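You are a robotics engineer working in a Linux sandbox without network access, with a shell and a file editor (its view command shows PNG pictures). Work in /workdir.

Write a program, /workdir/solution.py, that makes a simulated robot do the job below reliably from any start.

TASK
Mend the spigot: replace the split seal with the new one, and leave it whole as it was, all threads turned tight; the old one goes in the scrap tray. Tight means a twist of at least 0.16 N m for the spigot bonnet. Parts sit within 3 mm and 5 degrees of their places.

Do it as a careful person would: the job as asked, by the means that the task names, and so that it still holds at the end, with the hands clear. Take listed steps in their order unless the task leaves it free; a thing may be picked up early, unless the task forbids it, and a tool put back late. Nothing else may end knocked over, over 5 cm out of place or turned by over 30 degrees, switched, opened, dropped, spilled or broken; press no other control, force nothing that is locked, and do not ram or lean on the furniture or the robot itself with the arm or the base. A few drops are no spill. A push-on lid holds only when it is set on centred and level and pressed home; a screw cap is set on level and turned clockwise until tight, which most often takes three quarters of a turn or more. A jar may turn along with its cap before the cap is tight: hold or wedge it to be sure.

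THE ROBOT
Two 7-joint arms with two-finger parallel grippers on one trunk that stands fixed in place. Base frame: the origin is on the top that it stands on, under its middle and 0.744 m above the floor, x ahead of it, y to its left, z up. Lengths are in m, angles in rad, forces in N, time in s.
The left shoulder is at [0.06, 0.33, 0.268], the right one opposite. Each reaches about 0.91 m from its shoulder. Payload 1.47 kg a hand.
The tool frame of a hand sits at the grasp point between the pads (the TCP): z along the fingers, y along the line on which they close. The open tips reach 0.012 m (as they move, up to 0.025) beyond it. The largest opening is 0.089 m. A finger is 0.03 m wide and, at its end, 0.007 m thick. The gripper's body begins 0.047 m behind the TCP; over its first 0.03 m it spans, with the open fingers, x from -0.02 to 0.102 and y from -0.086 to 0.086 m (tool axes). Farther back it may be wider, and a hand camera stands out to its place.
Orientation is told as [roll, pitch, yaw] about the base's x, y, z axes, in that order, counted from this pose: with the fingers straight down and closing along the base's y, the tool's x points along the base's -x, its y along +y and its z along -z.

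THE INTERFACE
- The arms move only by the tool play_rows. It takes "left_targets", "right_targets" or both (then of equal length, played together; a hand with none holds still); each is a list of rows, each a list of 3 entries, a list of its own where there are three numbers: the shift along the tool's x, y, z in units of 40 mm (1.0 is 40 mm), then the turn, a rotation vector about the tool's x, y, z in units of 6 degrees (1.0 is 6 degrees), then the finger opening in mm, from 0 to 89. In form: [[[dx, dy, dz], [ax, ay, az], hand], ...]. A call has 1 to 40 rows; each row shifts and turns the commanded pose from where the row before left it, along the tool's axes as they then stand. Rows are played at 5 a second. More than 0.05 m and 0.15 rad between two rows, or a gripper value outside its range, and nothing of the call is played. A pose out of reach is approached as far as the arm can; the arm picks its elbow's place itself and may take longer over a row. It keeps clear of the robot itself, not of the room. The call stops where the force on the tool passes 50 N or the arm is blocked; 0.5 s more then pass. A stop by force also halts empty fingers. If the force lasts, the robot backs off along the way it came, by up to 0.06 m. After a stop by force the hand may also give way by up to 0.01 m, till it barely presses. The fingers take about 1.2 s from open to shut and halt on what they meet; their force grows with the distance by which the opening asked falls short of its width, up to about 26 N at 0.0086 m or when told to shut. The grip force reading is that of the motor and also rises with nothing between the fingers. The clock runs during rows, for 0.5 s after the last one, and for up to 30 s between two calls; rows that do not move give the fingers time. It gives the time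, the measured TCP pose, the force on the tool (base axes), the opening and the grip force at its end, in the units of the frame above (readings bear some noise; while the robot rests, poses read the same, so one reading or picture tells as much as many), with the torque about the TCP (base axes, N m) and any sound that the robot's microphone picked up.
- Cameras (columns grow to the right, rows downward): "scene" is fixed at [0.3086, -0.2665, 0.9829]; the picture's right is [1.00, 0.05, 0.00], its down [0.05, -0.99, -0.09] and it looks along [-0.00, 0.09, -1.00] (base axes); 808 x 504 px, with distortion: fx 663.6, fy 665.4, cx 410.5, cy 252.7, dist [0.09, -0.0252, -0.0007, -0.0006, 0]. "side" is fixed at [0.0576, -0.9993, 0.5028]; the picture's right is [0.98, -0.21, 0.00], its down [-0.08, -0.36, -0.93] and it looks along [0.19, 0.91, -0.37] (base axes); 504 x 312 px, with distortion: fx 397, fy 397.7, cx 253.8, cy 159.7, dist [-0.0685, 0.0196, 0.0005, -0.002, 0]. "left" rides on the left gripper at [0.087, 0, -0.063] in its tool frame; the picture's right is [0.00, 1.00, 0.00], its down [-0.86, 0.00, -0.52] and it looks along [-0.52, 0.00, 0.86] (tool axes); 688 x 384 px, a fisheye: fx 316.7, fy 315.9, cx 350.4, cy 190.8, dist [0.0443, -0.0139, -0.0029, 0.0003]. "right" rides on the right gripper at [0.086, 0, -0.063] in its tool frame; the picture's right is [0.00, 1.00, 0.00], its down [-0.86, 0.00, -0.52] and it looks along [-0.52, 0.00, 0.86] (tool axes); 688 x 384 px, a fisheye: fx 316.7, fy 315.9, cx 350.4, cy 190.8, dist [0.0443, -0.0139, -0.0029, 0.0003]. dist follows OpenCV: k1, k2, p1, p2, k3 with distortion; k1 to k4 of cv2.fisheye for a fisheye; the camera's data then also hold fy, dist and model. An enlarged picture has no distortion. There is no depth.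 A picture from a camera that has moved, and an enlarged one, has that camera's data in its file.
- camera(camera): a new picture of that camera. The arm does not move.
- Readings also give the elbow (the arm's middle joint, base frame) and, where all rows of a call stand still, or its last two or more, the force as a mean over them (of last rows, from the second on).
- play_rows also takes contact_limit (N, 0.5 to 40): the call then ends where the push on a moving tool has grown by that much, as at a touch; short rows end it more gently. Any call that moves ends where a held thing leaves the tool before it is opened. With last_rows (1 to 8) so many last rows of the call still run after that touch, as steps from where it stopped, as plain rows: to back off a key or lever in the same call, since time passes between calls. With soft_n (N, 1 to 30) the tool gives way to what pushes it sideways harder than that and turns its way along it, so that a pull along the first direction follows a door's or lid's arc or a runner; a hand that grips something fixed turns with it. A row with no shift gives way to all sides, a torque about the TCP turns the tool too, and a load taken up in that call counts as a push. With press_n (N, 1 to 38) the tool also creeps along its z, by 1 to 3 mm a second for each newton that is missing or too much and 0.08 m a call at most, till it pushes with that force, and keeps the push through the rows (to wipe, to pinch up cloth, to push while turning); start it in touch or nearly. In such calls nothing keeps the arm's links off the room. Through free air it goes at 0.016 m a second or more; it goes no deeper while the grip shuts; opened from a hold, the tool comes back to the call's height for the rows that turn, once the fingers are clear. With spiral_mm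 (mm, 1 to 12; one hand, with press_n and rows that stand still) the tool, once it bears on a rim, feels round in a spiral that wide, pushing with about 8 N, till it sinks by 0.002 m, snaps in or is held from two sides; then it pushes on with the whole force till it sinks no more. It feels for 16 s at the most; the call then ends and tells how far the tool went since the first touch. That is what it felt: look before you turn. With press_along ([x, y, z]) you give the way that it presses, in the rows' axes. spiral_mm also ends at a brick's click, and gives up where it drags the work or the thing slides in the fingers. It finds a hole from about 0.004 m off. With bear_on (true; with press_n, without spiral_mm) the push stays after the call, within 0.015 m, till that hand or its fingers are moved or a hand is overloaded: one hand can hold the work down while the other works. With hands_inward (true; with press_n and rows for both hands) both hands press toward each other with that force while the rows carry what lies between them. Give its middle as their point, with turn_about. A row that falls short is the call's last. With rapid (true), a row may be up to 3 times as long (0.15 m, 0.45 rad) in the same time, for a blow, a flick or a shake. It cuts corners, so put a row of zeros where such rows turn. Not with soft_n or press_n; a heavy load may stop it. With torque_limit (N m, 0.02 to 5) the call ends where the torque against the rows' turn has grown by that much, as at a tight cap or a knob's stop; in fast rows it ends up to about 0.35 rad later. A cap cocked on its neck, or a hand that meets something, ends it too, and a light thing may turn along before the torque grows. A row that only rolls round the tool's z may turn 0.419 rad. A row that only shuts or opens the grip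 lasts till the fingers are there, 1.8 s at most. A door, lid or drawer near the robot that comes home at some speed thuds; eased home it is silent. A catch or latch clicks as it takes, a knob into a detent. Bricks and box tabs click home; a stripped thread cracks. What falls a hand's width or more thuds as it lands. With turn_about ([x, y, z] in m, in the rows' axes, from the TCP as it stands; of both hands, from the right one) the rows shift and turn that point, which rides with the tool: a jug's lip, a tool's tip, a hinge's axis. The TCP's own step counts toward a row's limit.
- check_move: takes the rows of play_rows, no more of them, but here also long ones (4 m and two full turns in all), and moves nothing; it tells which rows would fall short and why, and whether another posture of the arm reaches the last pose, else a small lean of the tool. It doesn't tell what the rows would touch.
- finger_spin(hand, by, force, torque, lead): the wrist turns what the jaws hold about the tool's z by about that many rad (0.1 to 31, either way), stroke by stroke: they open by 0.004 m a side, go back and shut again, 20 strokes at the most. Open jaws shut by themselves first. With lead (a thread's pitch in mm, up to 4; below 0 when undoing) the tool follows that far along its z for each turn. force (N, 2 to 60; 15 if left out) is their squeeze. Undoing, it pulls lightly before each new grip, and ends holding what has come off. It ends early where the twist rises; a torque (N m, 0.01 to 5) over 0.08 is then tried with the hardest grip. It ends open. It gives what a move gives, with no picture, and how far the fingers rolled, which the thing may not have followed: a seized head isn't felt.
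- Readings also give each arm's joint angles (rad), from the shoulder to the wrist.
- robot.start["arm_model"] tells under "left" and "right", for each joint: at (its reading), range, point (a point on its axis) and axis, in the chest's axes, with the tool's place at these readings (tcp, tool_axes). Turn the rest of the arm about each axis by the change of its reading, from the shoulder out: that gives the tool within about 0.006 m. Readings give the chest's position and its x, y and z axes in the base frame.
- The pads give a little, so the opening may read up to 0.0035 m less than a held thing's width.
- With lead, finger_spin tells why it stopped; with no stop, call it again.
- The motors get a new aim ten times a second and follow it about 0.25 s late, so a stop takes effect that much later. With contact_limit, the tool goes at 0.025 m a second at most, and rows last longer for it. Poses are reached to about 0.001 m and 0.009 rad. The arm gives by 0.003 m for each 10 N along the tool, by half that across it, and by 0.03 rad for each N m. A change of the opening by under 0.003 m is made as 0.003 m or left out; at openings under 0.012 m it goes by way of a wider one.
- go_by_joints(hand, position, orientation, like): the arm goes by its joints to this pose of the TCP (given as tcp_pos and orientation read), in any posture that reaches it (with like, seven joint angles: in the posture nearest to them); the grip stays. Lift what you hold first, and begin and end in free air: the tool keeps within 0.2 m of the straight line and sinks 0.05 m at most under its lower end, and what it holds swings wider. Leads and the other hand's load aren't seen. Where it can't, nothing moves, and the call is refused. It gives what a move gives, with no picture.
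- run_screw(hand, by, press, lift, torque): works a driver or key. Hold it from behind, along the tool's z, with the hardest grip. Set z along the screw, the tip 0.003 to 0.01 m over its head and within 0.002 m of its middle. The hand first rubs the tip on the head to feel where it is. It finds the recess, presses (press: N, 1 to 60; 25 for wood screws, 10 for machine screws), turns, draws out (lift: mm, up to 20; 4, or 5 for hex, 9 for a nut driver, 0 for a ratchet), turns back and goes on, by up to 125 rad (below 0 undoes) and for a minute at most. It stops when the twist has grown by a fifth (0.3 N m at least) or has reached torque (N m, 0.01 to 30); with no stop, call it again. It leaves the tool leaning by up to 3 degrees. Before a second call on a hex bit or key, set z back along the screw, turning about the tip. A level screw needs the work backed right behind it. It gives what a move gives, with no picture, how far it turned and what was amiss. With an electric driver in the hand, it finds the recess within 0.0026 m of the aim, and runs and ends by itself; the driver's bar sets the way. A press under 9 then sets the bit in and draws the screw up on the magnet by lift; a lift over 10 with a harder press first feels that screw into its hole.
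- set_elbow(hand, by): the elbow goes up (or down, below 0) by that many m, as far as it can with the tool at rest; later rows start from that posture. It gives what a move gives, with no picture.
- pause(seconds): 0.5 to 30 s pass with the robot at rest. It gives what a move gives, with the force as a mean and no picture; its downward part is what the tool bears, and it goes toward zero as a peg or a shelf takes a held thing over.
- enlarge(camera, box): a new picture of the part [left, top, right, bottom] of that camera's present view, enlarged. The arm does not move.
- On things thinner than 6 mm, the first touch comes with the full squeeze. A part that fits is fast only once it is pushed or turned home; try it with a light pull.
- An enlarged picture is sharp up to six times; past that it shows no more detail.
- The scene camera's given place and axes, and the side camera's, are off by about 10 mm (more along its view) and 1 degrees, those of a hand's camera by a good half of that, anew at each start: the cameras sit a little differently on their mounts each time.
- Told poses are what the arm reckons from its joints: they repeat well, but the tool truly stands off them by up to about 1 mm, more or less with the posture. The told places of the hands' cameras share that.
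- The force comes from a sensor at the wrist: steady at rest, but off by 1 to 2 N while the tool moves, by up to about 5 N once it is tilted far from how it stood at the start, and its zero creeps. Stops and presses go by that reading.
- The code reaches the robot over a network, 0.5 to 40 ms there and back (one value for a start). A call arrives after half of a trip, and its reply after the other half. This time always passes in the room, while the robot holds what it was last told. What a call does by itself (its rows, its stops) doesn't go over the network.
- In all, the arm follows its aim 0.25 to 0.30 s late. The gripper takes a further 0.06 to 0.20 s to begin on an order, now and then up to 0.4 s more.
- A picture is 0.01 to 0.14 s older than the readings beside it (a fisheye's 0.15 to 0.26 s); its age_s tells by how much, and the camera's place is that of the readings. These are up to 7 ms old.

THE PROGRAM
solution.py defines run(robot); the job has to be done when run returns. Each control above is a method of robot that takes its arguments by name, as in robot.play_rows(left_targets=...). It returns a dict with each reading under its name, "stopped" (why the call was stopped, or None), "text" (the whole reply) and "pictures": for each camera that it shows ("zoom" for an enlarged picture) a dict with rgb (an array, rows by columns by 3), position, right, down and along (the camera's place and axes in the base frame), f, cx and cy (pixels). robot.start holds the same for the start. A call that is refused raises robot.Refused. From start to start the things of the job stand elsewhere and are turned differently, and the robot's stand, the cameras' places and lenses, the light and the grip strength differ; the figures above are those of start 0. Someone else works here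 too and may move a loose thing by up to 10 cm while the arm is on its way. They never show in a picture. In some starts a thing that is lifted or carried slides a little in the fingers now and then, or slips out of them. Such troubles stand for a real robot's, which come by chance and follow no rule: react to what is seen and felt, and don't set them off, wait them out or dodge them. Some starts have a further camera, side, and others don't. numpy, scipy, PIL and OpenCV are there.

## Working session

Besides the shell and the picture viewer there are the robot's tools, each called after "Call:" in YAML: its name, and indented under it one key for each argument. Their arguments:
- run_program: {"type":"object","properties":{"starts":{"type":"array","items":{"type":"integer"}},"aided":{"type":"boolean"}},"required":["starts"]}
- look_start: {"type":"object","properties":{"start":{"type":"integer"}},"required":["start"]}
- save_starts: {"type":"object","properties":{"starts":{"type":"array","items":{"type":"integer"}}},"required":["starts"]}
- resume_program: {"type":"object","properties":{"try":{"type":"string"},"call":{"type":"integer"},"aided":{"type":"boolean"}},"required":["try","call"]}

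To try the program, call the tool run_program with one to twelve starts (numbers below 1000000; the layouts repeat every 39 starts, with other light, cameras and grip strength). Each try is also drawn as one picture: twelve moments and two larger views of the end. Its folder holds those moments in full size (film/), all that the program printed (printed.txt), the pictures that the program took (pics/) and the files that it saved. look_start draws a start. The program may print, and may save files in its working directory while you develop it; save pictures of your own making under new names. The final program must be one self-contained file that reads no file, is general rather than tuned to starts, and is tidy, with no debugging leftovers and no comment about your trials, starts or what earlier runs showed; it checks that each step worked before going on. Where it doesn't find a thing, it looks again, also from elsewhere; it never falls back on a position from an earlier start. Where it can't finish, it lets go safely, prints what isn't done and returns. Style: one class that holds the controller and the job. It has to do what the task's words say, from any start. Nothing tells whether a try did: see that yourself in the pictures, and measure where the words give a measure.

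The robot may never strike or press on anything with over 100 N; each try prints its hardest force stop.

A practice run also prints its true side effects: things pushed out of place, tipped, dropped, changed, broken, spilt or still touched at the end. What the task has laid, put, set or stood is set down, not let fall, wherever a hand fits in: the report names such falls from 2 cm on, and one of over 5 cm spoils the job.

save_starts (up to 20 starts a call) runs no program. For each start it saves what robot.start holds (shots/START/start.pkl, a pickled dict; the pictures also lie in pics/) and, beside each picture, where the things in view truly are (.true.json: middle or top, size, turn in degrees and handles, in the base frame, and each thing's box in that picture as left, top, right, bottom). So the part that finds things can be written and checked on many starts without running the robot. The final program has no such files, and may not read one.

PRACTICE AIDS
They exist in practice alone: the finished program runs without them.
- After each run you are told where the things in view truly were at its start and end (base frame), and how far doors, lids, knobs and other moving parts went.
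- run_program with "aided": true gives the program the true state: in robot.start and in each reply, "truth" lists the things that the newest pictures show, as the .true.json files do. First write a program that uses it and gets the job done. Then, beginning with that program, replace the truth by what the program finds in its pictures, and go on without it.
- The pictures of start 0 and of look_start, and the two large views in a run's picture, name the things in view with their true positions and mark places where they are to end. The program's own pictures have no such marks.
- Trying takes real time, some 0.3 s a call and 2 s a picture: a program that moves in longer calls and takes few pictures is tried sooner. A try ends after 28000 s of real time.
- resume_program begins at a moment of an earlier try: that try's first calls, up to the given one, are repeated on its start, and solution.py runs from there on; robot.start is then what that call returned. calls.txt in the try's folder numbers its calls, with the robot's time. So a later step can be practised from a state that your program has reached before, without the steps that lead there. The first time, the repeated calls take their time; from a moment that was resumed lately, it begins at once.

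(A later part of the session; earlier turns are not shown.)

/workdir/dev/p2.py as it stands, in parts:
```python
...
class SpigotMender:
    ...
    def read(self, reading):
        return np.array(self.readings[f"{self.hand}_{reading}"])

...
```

```bash
cd /workdir && grep -n -v -E "s (play_rows|check_move|camera|enlarge)$" runs/053_start1059/calls.txt | head; awk '{k=substr($4,1,2); if(k==p){n++} else {if(p) printf "%s%s@%s/%s ", p,(n>1?"x"n:""),c,t; p=k;n=1;c=$1;t=int($2)}} END{print ""}' runs/053_start1059/calls.txt | sed 's/ch[x0-9]*@[0-9/]* //g'; ls runs/053_start1059/pics | grep png | tr '\n' ' '
```

```text
3:3 7.2 s go_by_joints
pl@2/3 go@3/7 pl@4/9 pl@6/16 ca@7/16 en@8/16 ca@9/16 pl@11/18 ca@12/18 en@13/18 pl@15/21 ca@16/21 en@17/21 pl@19/28 ca@20/28 en@21/28 pl@23/30 ca@24/30 en@25/31 pl@27/35 ca@28/35 plx2@30/36 plx42@34/42 pl@77/126 pl@79/128 ca@80/128 plx3@81/132 plx2@85/140 plx2@88/147 pl@91/153 pl@93/156 ca@94/156 en@95/156 pl@97/160 ca@98/160 plx2@100/163 plx2@103/169 plx9@106/175 pl@116/191 pl@118/193 ca@119/193 en@120/193 pl@122/195 en@123/195 plx3@124/198 pl@128/205 pl@130/206 ca@131/207 en@132/207 ca@133/207 pl@135/210 ca@136/210 enx2@137/211 pl@139/214 pl@141/218 en@142/218 plx2@143/221 pl@146/225 pl@148/227 en@149/227 plx17@150/229 plx2@168/255 plx10@171/259 pl@182/275 pl@184/280 ca@185/280 pl@186/282 plx8@188/284 plx2@197/297 pl@200/301 pl@202/303 ca@203/303 en@204/303 pl@205/305 pl@207/307 en@208/308 plx2@209/312 pl@212/317 pl@214/321 en@215/321 plx6@216/323 plx2@224/334 plx2@227/338 plx2@230/342 plx37@234/348 pl@272/421 en@273/421 pl@275/424 ca@276/424 en@277/424 ca@278/424 
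000_left.png 000_right.png 000_scene.png 000_side.png 009_left.png 010_zoom.png 011_left.png 014_left.png 015_zoom.png 018_left.png 019_zoom.png 024_left.png 025_zoom.png 028_left.png 029_zoom.png 033_left.png 100_left.png 117_left.png 118_zoom.png 121_left.png 145_left.png 146_zoom.png 149_zoom.png 158_left.png 159_zoom.png 160_left.png 163_left.png 164_zoom.png 165_zoom.png 170_zoom.png 178_zoom.png 218_left.png 237_left.png 238_zoom.png 242_zoom.png 250_zoom.png 313_zoom.png 316_left.png 317_zoom.png 318_left.png 
```

View /workdir/runs/053_start1059/film.png

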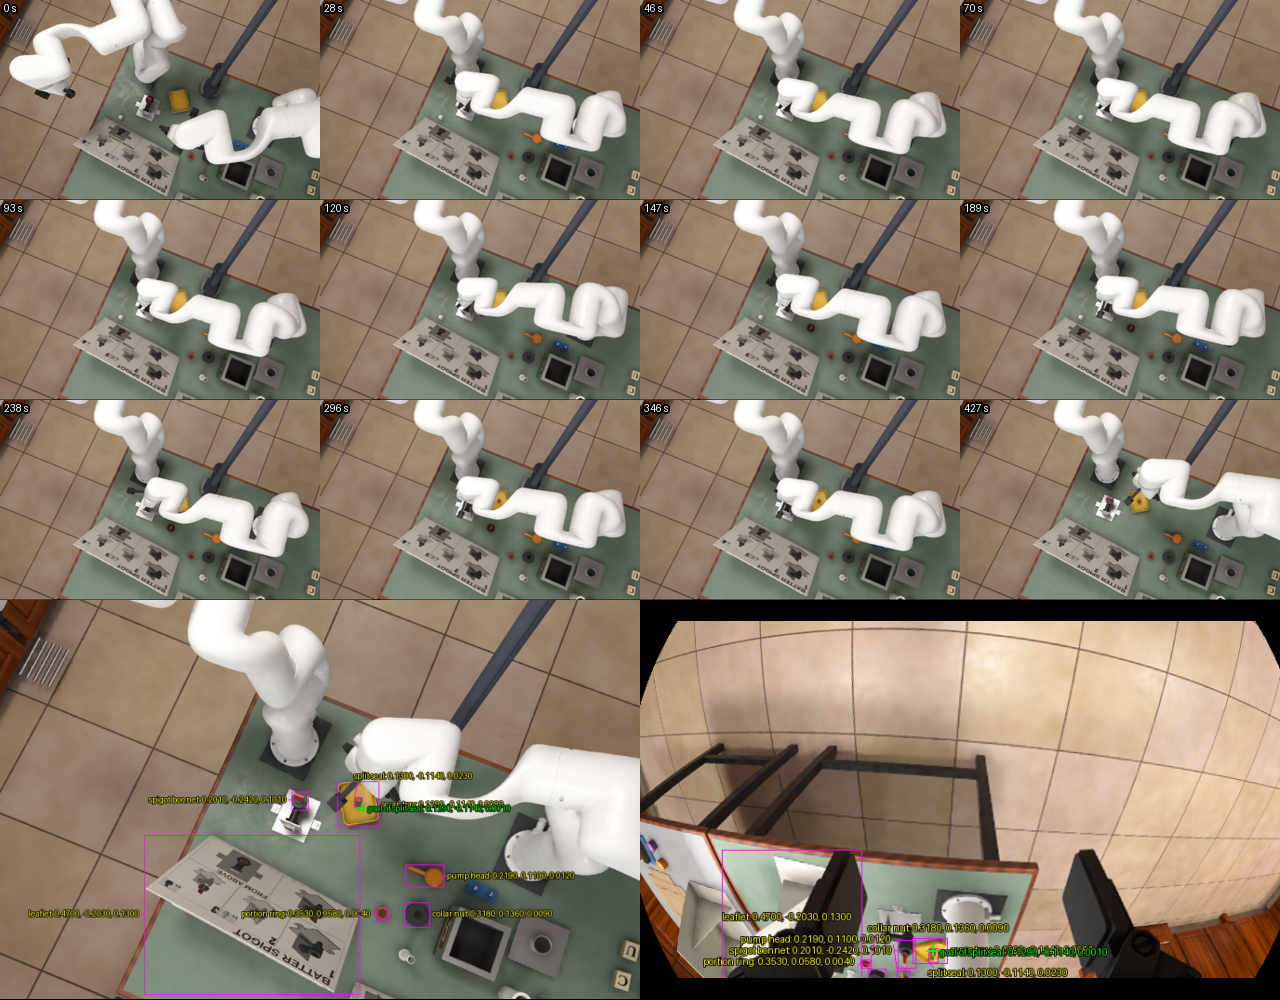

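```bash
cd /workdir && sed -n 164,197p runs/053_start1059/calls.txt | tr '\n' ';'; cp solution.py tmp/solution_053.py && cat > solution.py <<'E'
def run(robot):
    s = robot.start
    print({k: s.get(k) for k in ("t", "stopped", "left_tcp_pos", "left_orientation", "left_ft_force", "left_finger_gap")})
E
```

```text
164 250.8 s play_rows;165 252.0 s play_rows;166 253.6 s play_rows;167 253.6 s check_move;168 255.4 s play_rows;169 257.2 s play_rows;170 257.2 s check_move;171 259.2 s play_rows;172 263.4 s play_rows;173 264.8 s play_rows;174 266.2 s play_rows;175 267.4 s play_rows;176 268.6 s play_rows;177 269.7 s play_rows;178 270.9 s play_rows;179 272.0 s play_rows;180 273.6 s play_rows;181 273.6 s check_move;182 275.4 s play_rows;183 275.6 s check_move;184 280.8 s play_rows;185 280.8 s camera;186 282.5 s play_rows;187 282.6 s check_move;188 284.0 s play_rows;189 288.5 s play_rows;190 289.9 s play_rows;191 291.3 s play_rows;192 292.7 s play_rows;193 293.9 s play_rows;194 295.1 s play_rows;195 296.3 s play_rows;196 296.3 s check_move;197 297.9 s play_rows;
```

Call:
resume_program:
  try: "053_start1059"
  call: 179

```text
start 1059: the program ran to its end; ended at 272 s after 0 calls; force stops 1, the hardest at 50 N; side effects: none; picture: runs/054_start1059/film.png
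truly, at the start (base frame, m): new seal middle [0.333, -0.341, 0.019], turned 120.0 degrees; spigot bonnet middle [0.201, -0.242, 0.101], turned -86.0 degrees; scrap tray top [0.129, -0.114, 0.001], turned 126.0 degrees; leaflet middle [0.47, -0.203, 0.13], turned -92.0 degrees; portion ring middle [0.353, 0.058, 0.004], turned -86.0 degrees; pump plunger middle [0.417, 0.147, 0.049], turned -86.0 degrees; collar nut middle [0.318, 0.136, 0.009], turned -86.0 degrees; pump head middle [0.219, 0.11, 0.012], turned 4.0 degrees; scrap tray middle [0.129, -0.114, 0.008], turned -54.0 degrees
truly, at the end (base frame, m): new seal middle [0.201, -0.242, 0.077], turned 115.0 degrees; spigot bonnet middle [0.272, -0.092, 0.028], turned -3.0 degrees; split seal middle [0.13, -0.114, 0.023], turned -104.0 degrees; scrap tray top [0.129, -0.114, 0.001], turned 126.0 degrees; scrap tray middle [0.129, -0.114, 0.008], turned -54.0 degrees; leaflet middle [0.47, -0.203, 0.13], turned -92.0 degrees; portion ring middle [0.353, 0.058, 0.004], turned -86.0 degrees; pump head middle [0.219, 0.11, 0.012], turned 4.0 degrees; collar nut middle [0.318, 0.136, 0.009], turned -86.0 degrees
{'t': 272.0, 'stopped': 'stopped in row 3 (left hand): the force on the tool passed its limit at 50 N (the readings are from after the stop); the commanded pose is now the measured one', 'left_tcp_pos': [0.2013, -0.2412, 0.1232], 'left_orientation': [-0.002, 0.011, 1.463], 'left_ft_force': [-0.2, 0.5, 0.3], 'left_finger_gap': 0.0}
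```

Call:
resume_program:
  try: "053_start1059"
  call: 178

```text
start 1059: the program ran to its end; ended at 271 s after 0 calls; force stops 0; side effects: spigot cup is still touched; picture: runs/055_start1059/film.png
truly, at the start (base frame, m): new seal middle [0.333, -0.341, 0.019], turned 120.0 degrees; spigot bonnet middle [0.201, -0.242, 0.101], turned -86.0 degrees; scrap tray top [0.129, -0.114, 0.001], turned 126.0 degrees; leaflet middle [0.47, -0.203, 0.13], turned -92.0 degrees; portion ring middle [0.353, 0.058, 0.004], turned -86.0 degrees; pump plunger middle [0.417, 0.147, 0.049], turned -86.0 degrees; collar nut middle [0.318, 0.136, 0.009], turned -86.0 degrees; pump head middle [0.219, 0.11, 0.012], turned 4.0 degrees; scrap tray middle [0.129, -0.114, 0.008], turned -54.0 degrees
truly, at the end (base frame, m): new seal middle [0.201, -0.243, 0.077], turned 115.0 degrees; spigot bonnet middle [0.272, -0.092, 0.028], turned -3.0 degrees; split seal middle [0.13, -0.114, 0.023], turned -104.0 degrees; scrap tray top [0.129, -0.114, 0.001], turned 126.0 degrees; scrap tray middle [0.129, -0.114, 0.008], turned -54.0 degrees; leaflet middle [0.47, -0.203, 0.13], turned -92.0 degrees; portion ring middle [0.353, 0.058, 0.004], turned -86.0 degrees; pump head middle [0.219, 0.11, 0.012], turned 4.0 degrees; collar nut middle [0.318, 0.136, 0.009], turned -86.0 degrees
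{'t': 270.9, 'stopped': None, 'left_tcp_pos': [0.2016, -0.2423, 0.1224], 'left_orientation': [-0.002, 0.012, 1.463], 'left_ft_force': [-0.9, 4.4, 20.4], 'left_finger_gap': 0.0}
```

```bash
cd /workdir && cp solution.py tmp/probe.py && cp tmp/solution_053.py solution.py && cmp solution.py runs/053_start1059/solution.py && echo restored
```

```text
restored
```

View /workdir/runs/053_start1049/film.png

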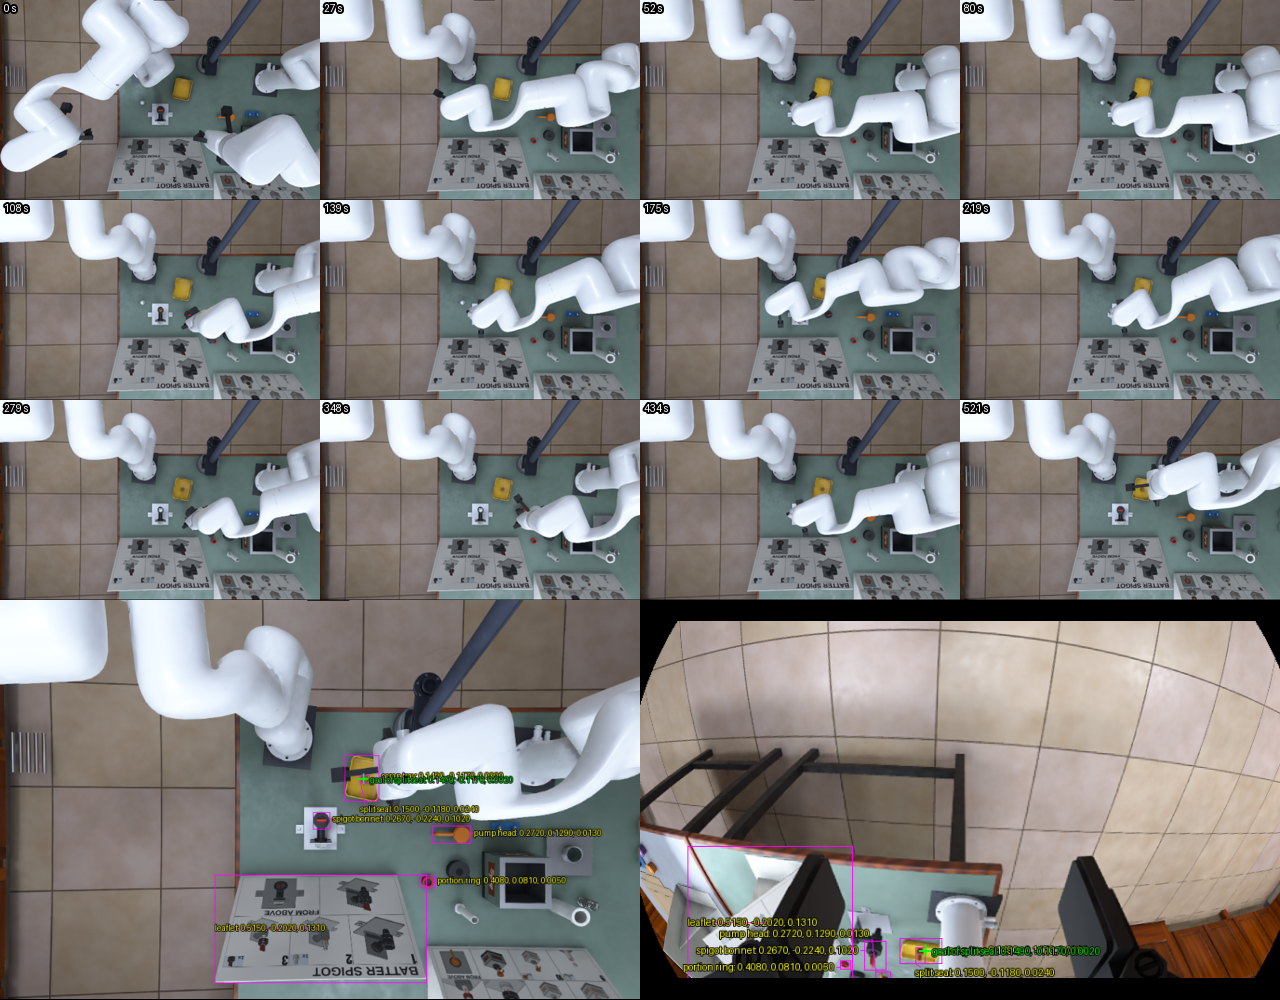

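```bash
cd /workdir && cmp solution.py runs/053_start1049/solution.py && python -m pyflakes solution.py; grep -c "^class " solution.py; grep -n -i -E "open\(|pickle|truth|dbg|debug" solution.py; wc -l solution.py
```

```text
1
1465 solution.py
python3.13: No module named pyflakes
```

```bash
cd /workdir && python - <<'E'
import ast, builtins, symtable, re
src = open('solution.py').read(); tree = ast.parse(src)
top = symtable.symtable(src, 's', 'exec')
defined = {s.get_name() for s in top.get_symbols() if s.is_assigned() or s.is_imported()}
used = set()
def walk(t):
    for s in t.get_symbols():
        if s.is_referenced() and s.is_global(): used.add(s.get_name())
    for c in t.get_children(): walk(c)
walk(top)
print('undefined globals:', used - defined - set(dir(builtins)))
print('unused globals:', defined - used)
cls = next(n for n in tree.body if isinstance(n, ast.ClassDef))
methods = {n.name: n for n in cls.body if isinstance(n, ast.FunctionDef)}
attrs = [n for n in ast.walk(cls) if isinstance(n, ast.Attribute) and isinstance(n.value, ast.Name) and n.value.id == 'self']
stored = {a.attr for a in attrs if isinstance(a.ctx, ast.Store)}; loaded = {a.attr for a in attrs if isinstance(a.ctx, ast.Load)}
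print('undefined attributes:', loaded - stored - set(methods))
print('unused attributes/methods:', (stored | set(methods)) - loaded)
for f in [n for n in ast.walk(tree) if isinstance(n, ast.FunctionDef)]:
    names = [n for n in ast.walk(f) if isinstance(n, ast.Name)]
    un = ({n.id for n in names if isinstance(n.ctx, ast.Store)} | {a.arg for a in f.args.args}) - {n.id for n in names if isinstance(n.ctx, ast.Load)} - {'_', 'self'}
    if un: print('unused locals', f.name, un)
for c in ast.walk(cls):
    if isinstance(c, ast.Call) and c.func in attrs and c.func.attr in methods and not any(isinstance(a, ast.Starred) for a in c.args):
        a = methods[c.func.attr].args; most = len(a.args) - 1; least = most - len(a.defaults)
        if len(c.args) + len(c.keywords) < least or (len(c.args) > most and not a.vararg): print('bad call', c.lineno)
E
```

```text
undefined globals: set()
unused globals: {'run'}
undefined attributes: set()
unused attributes/methods: {'run', '__init__'}
```

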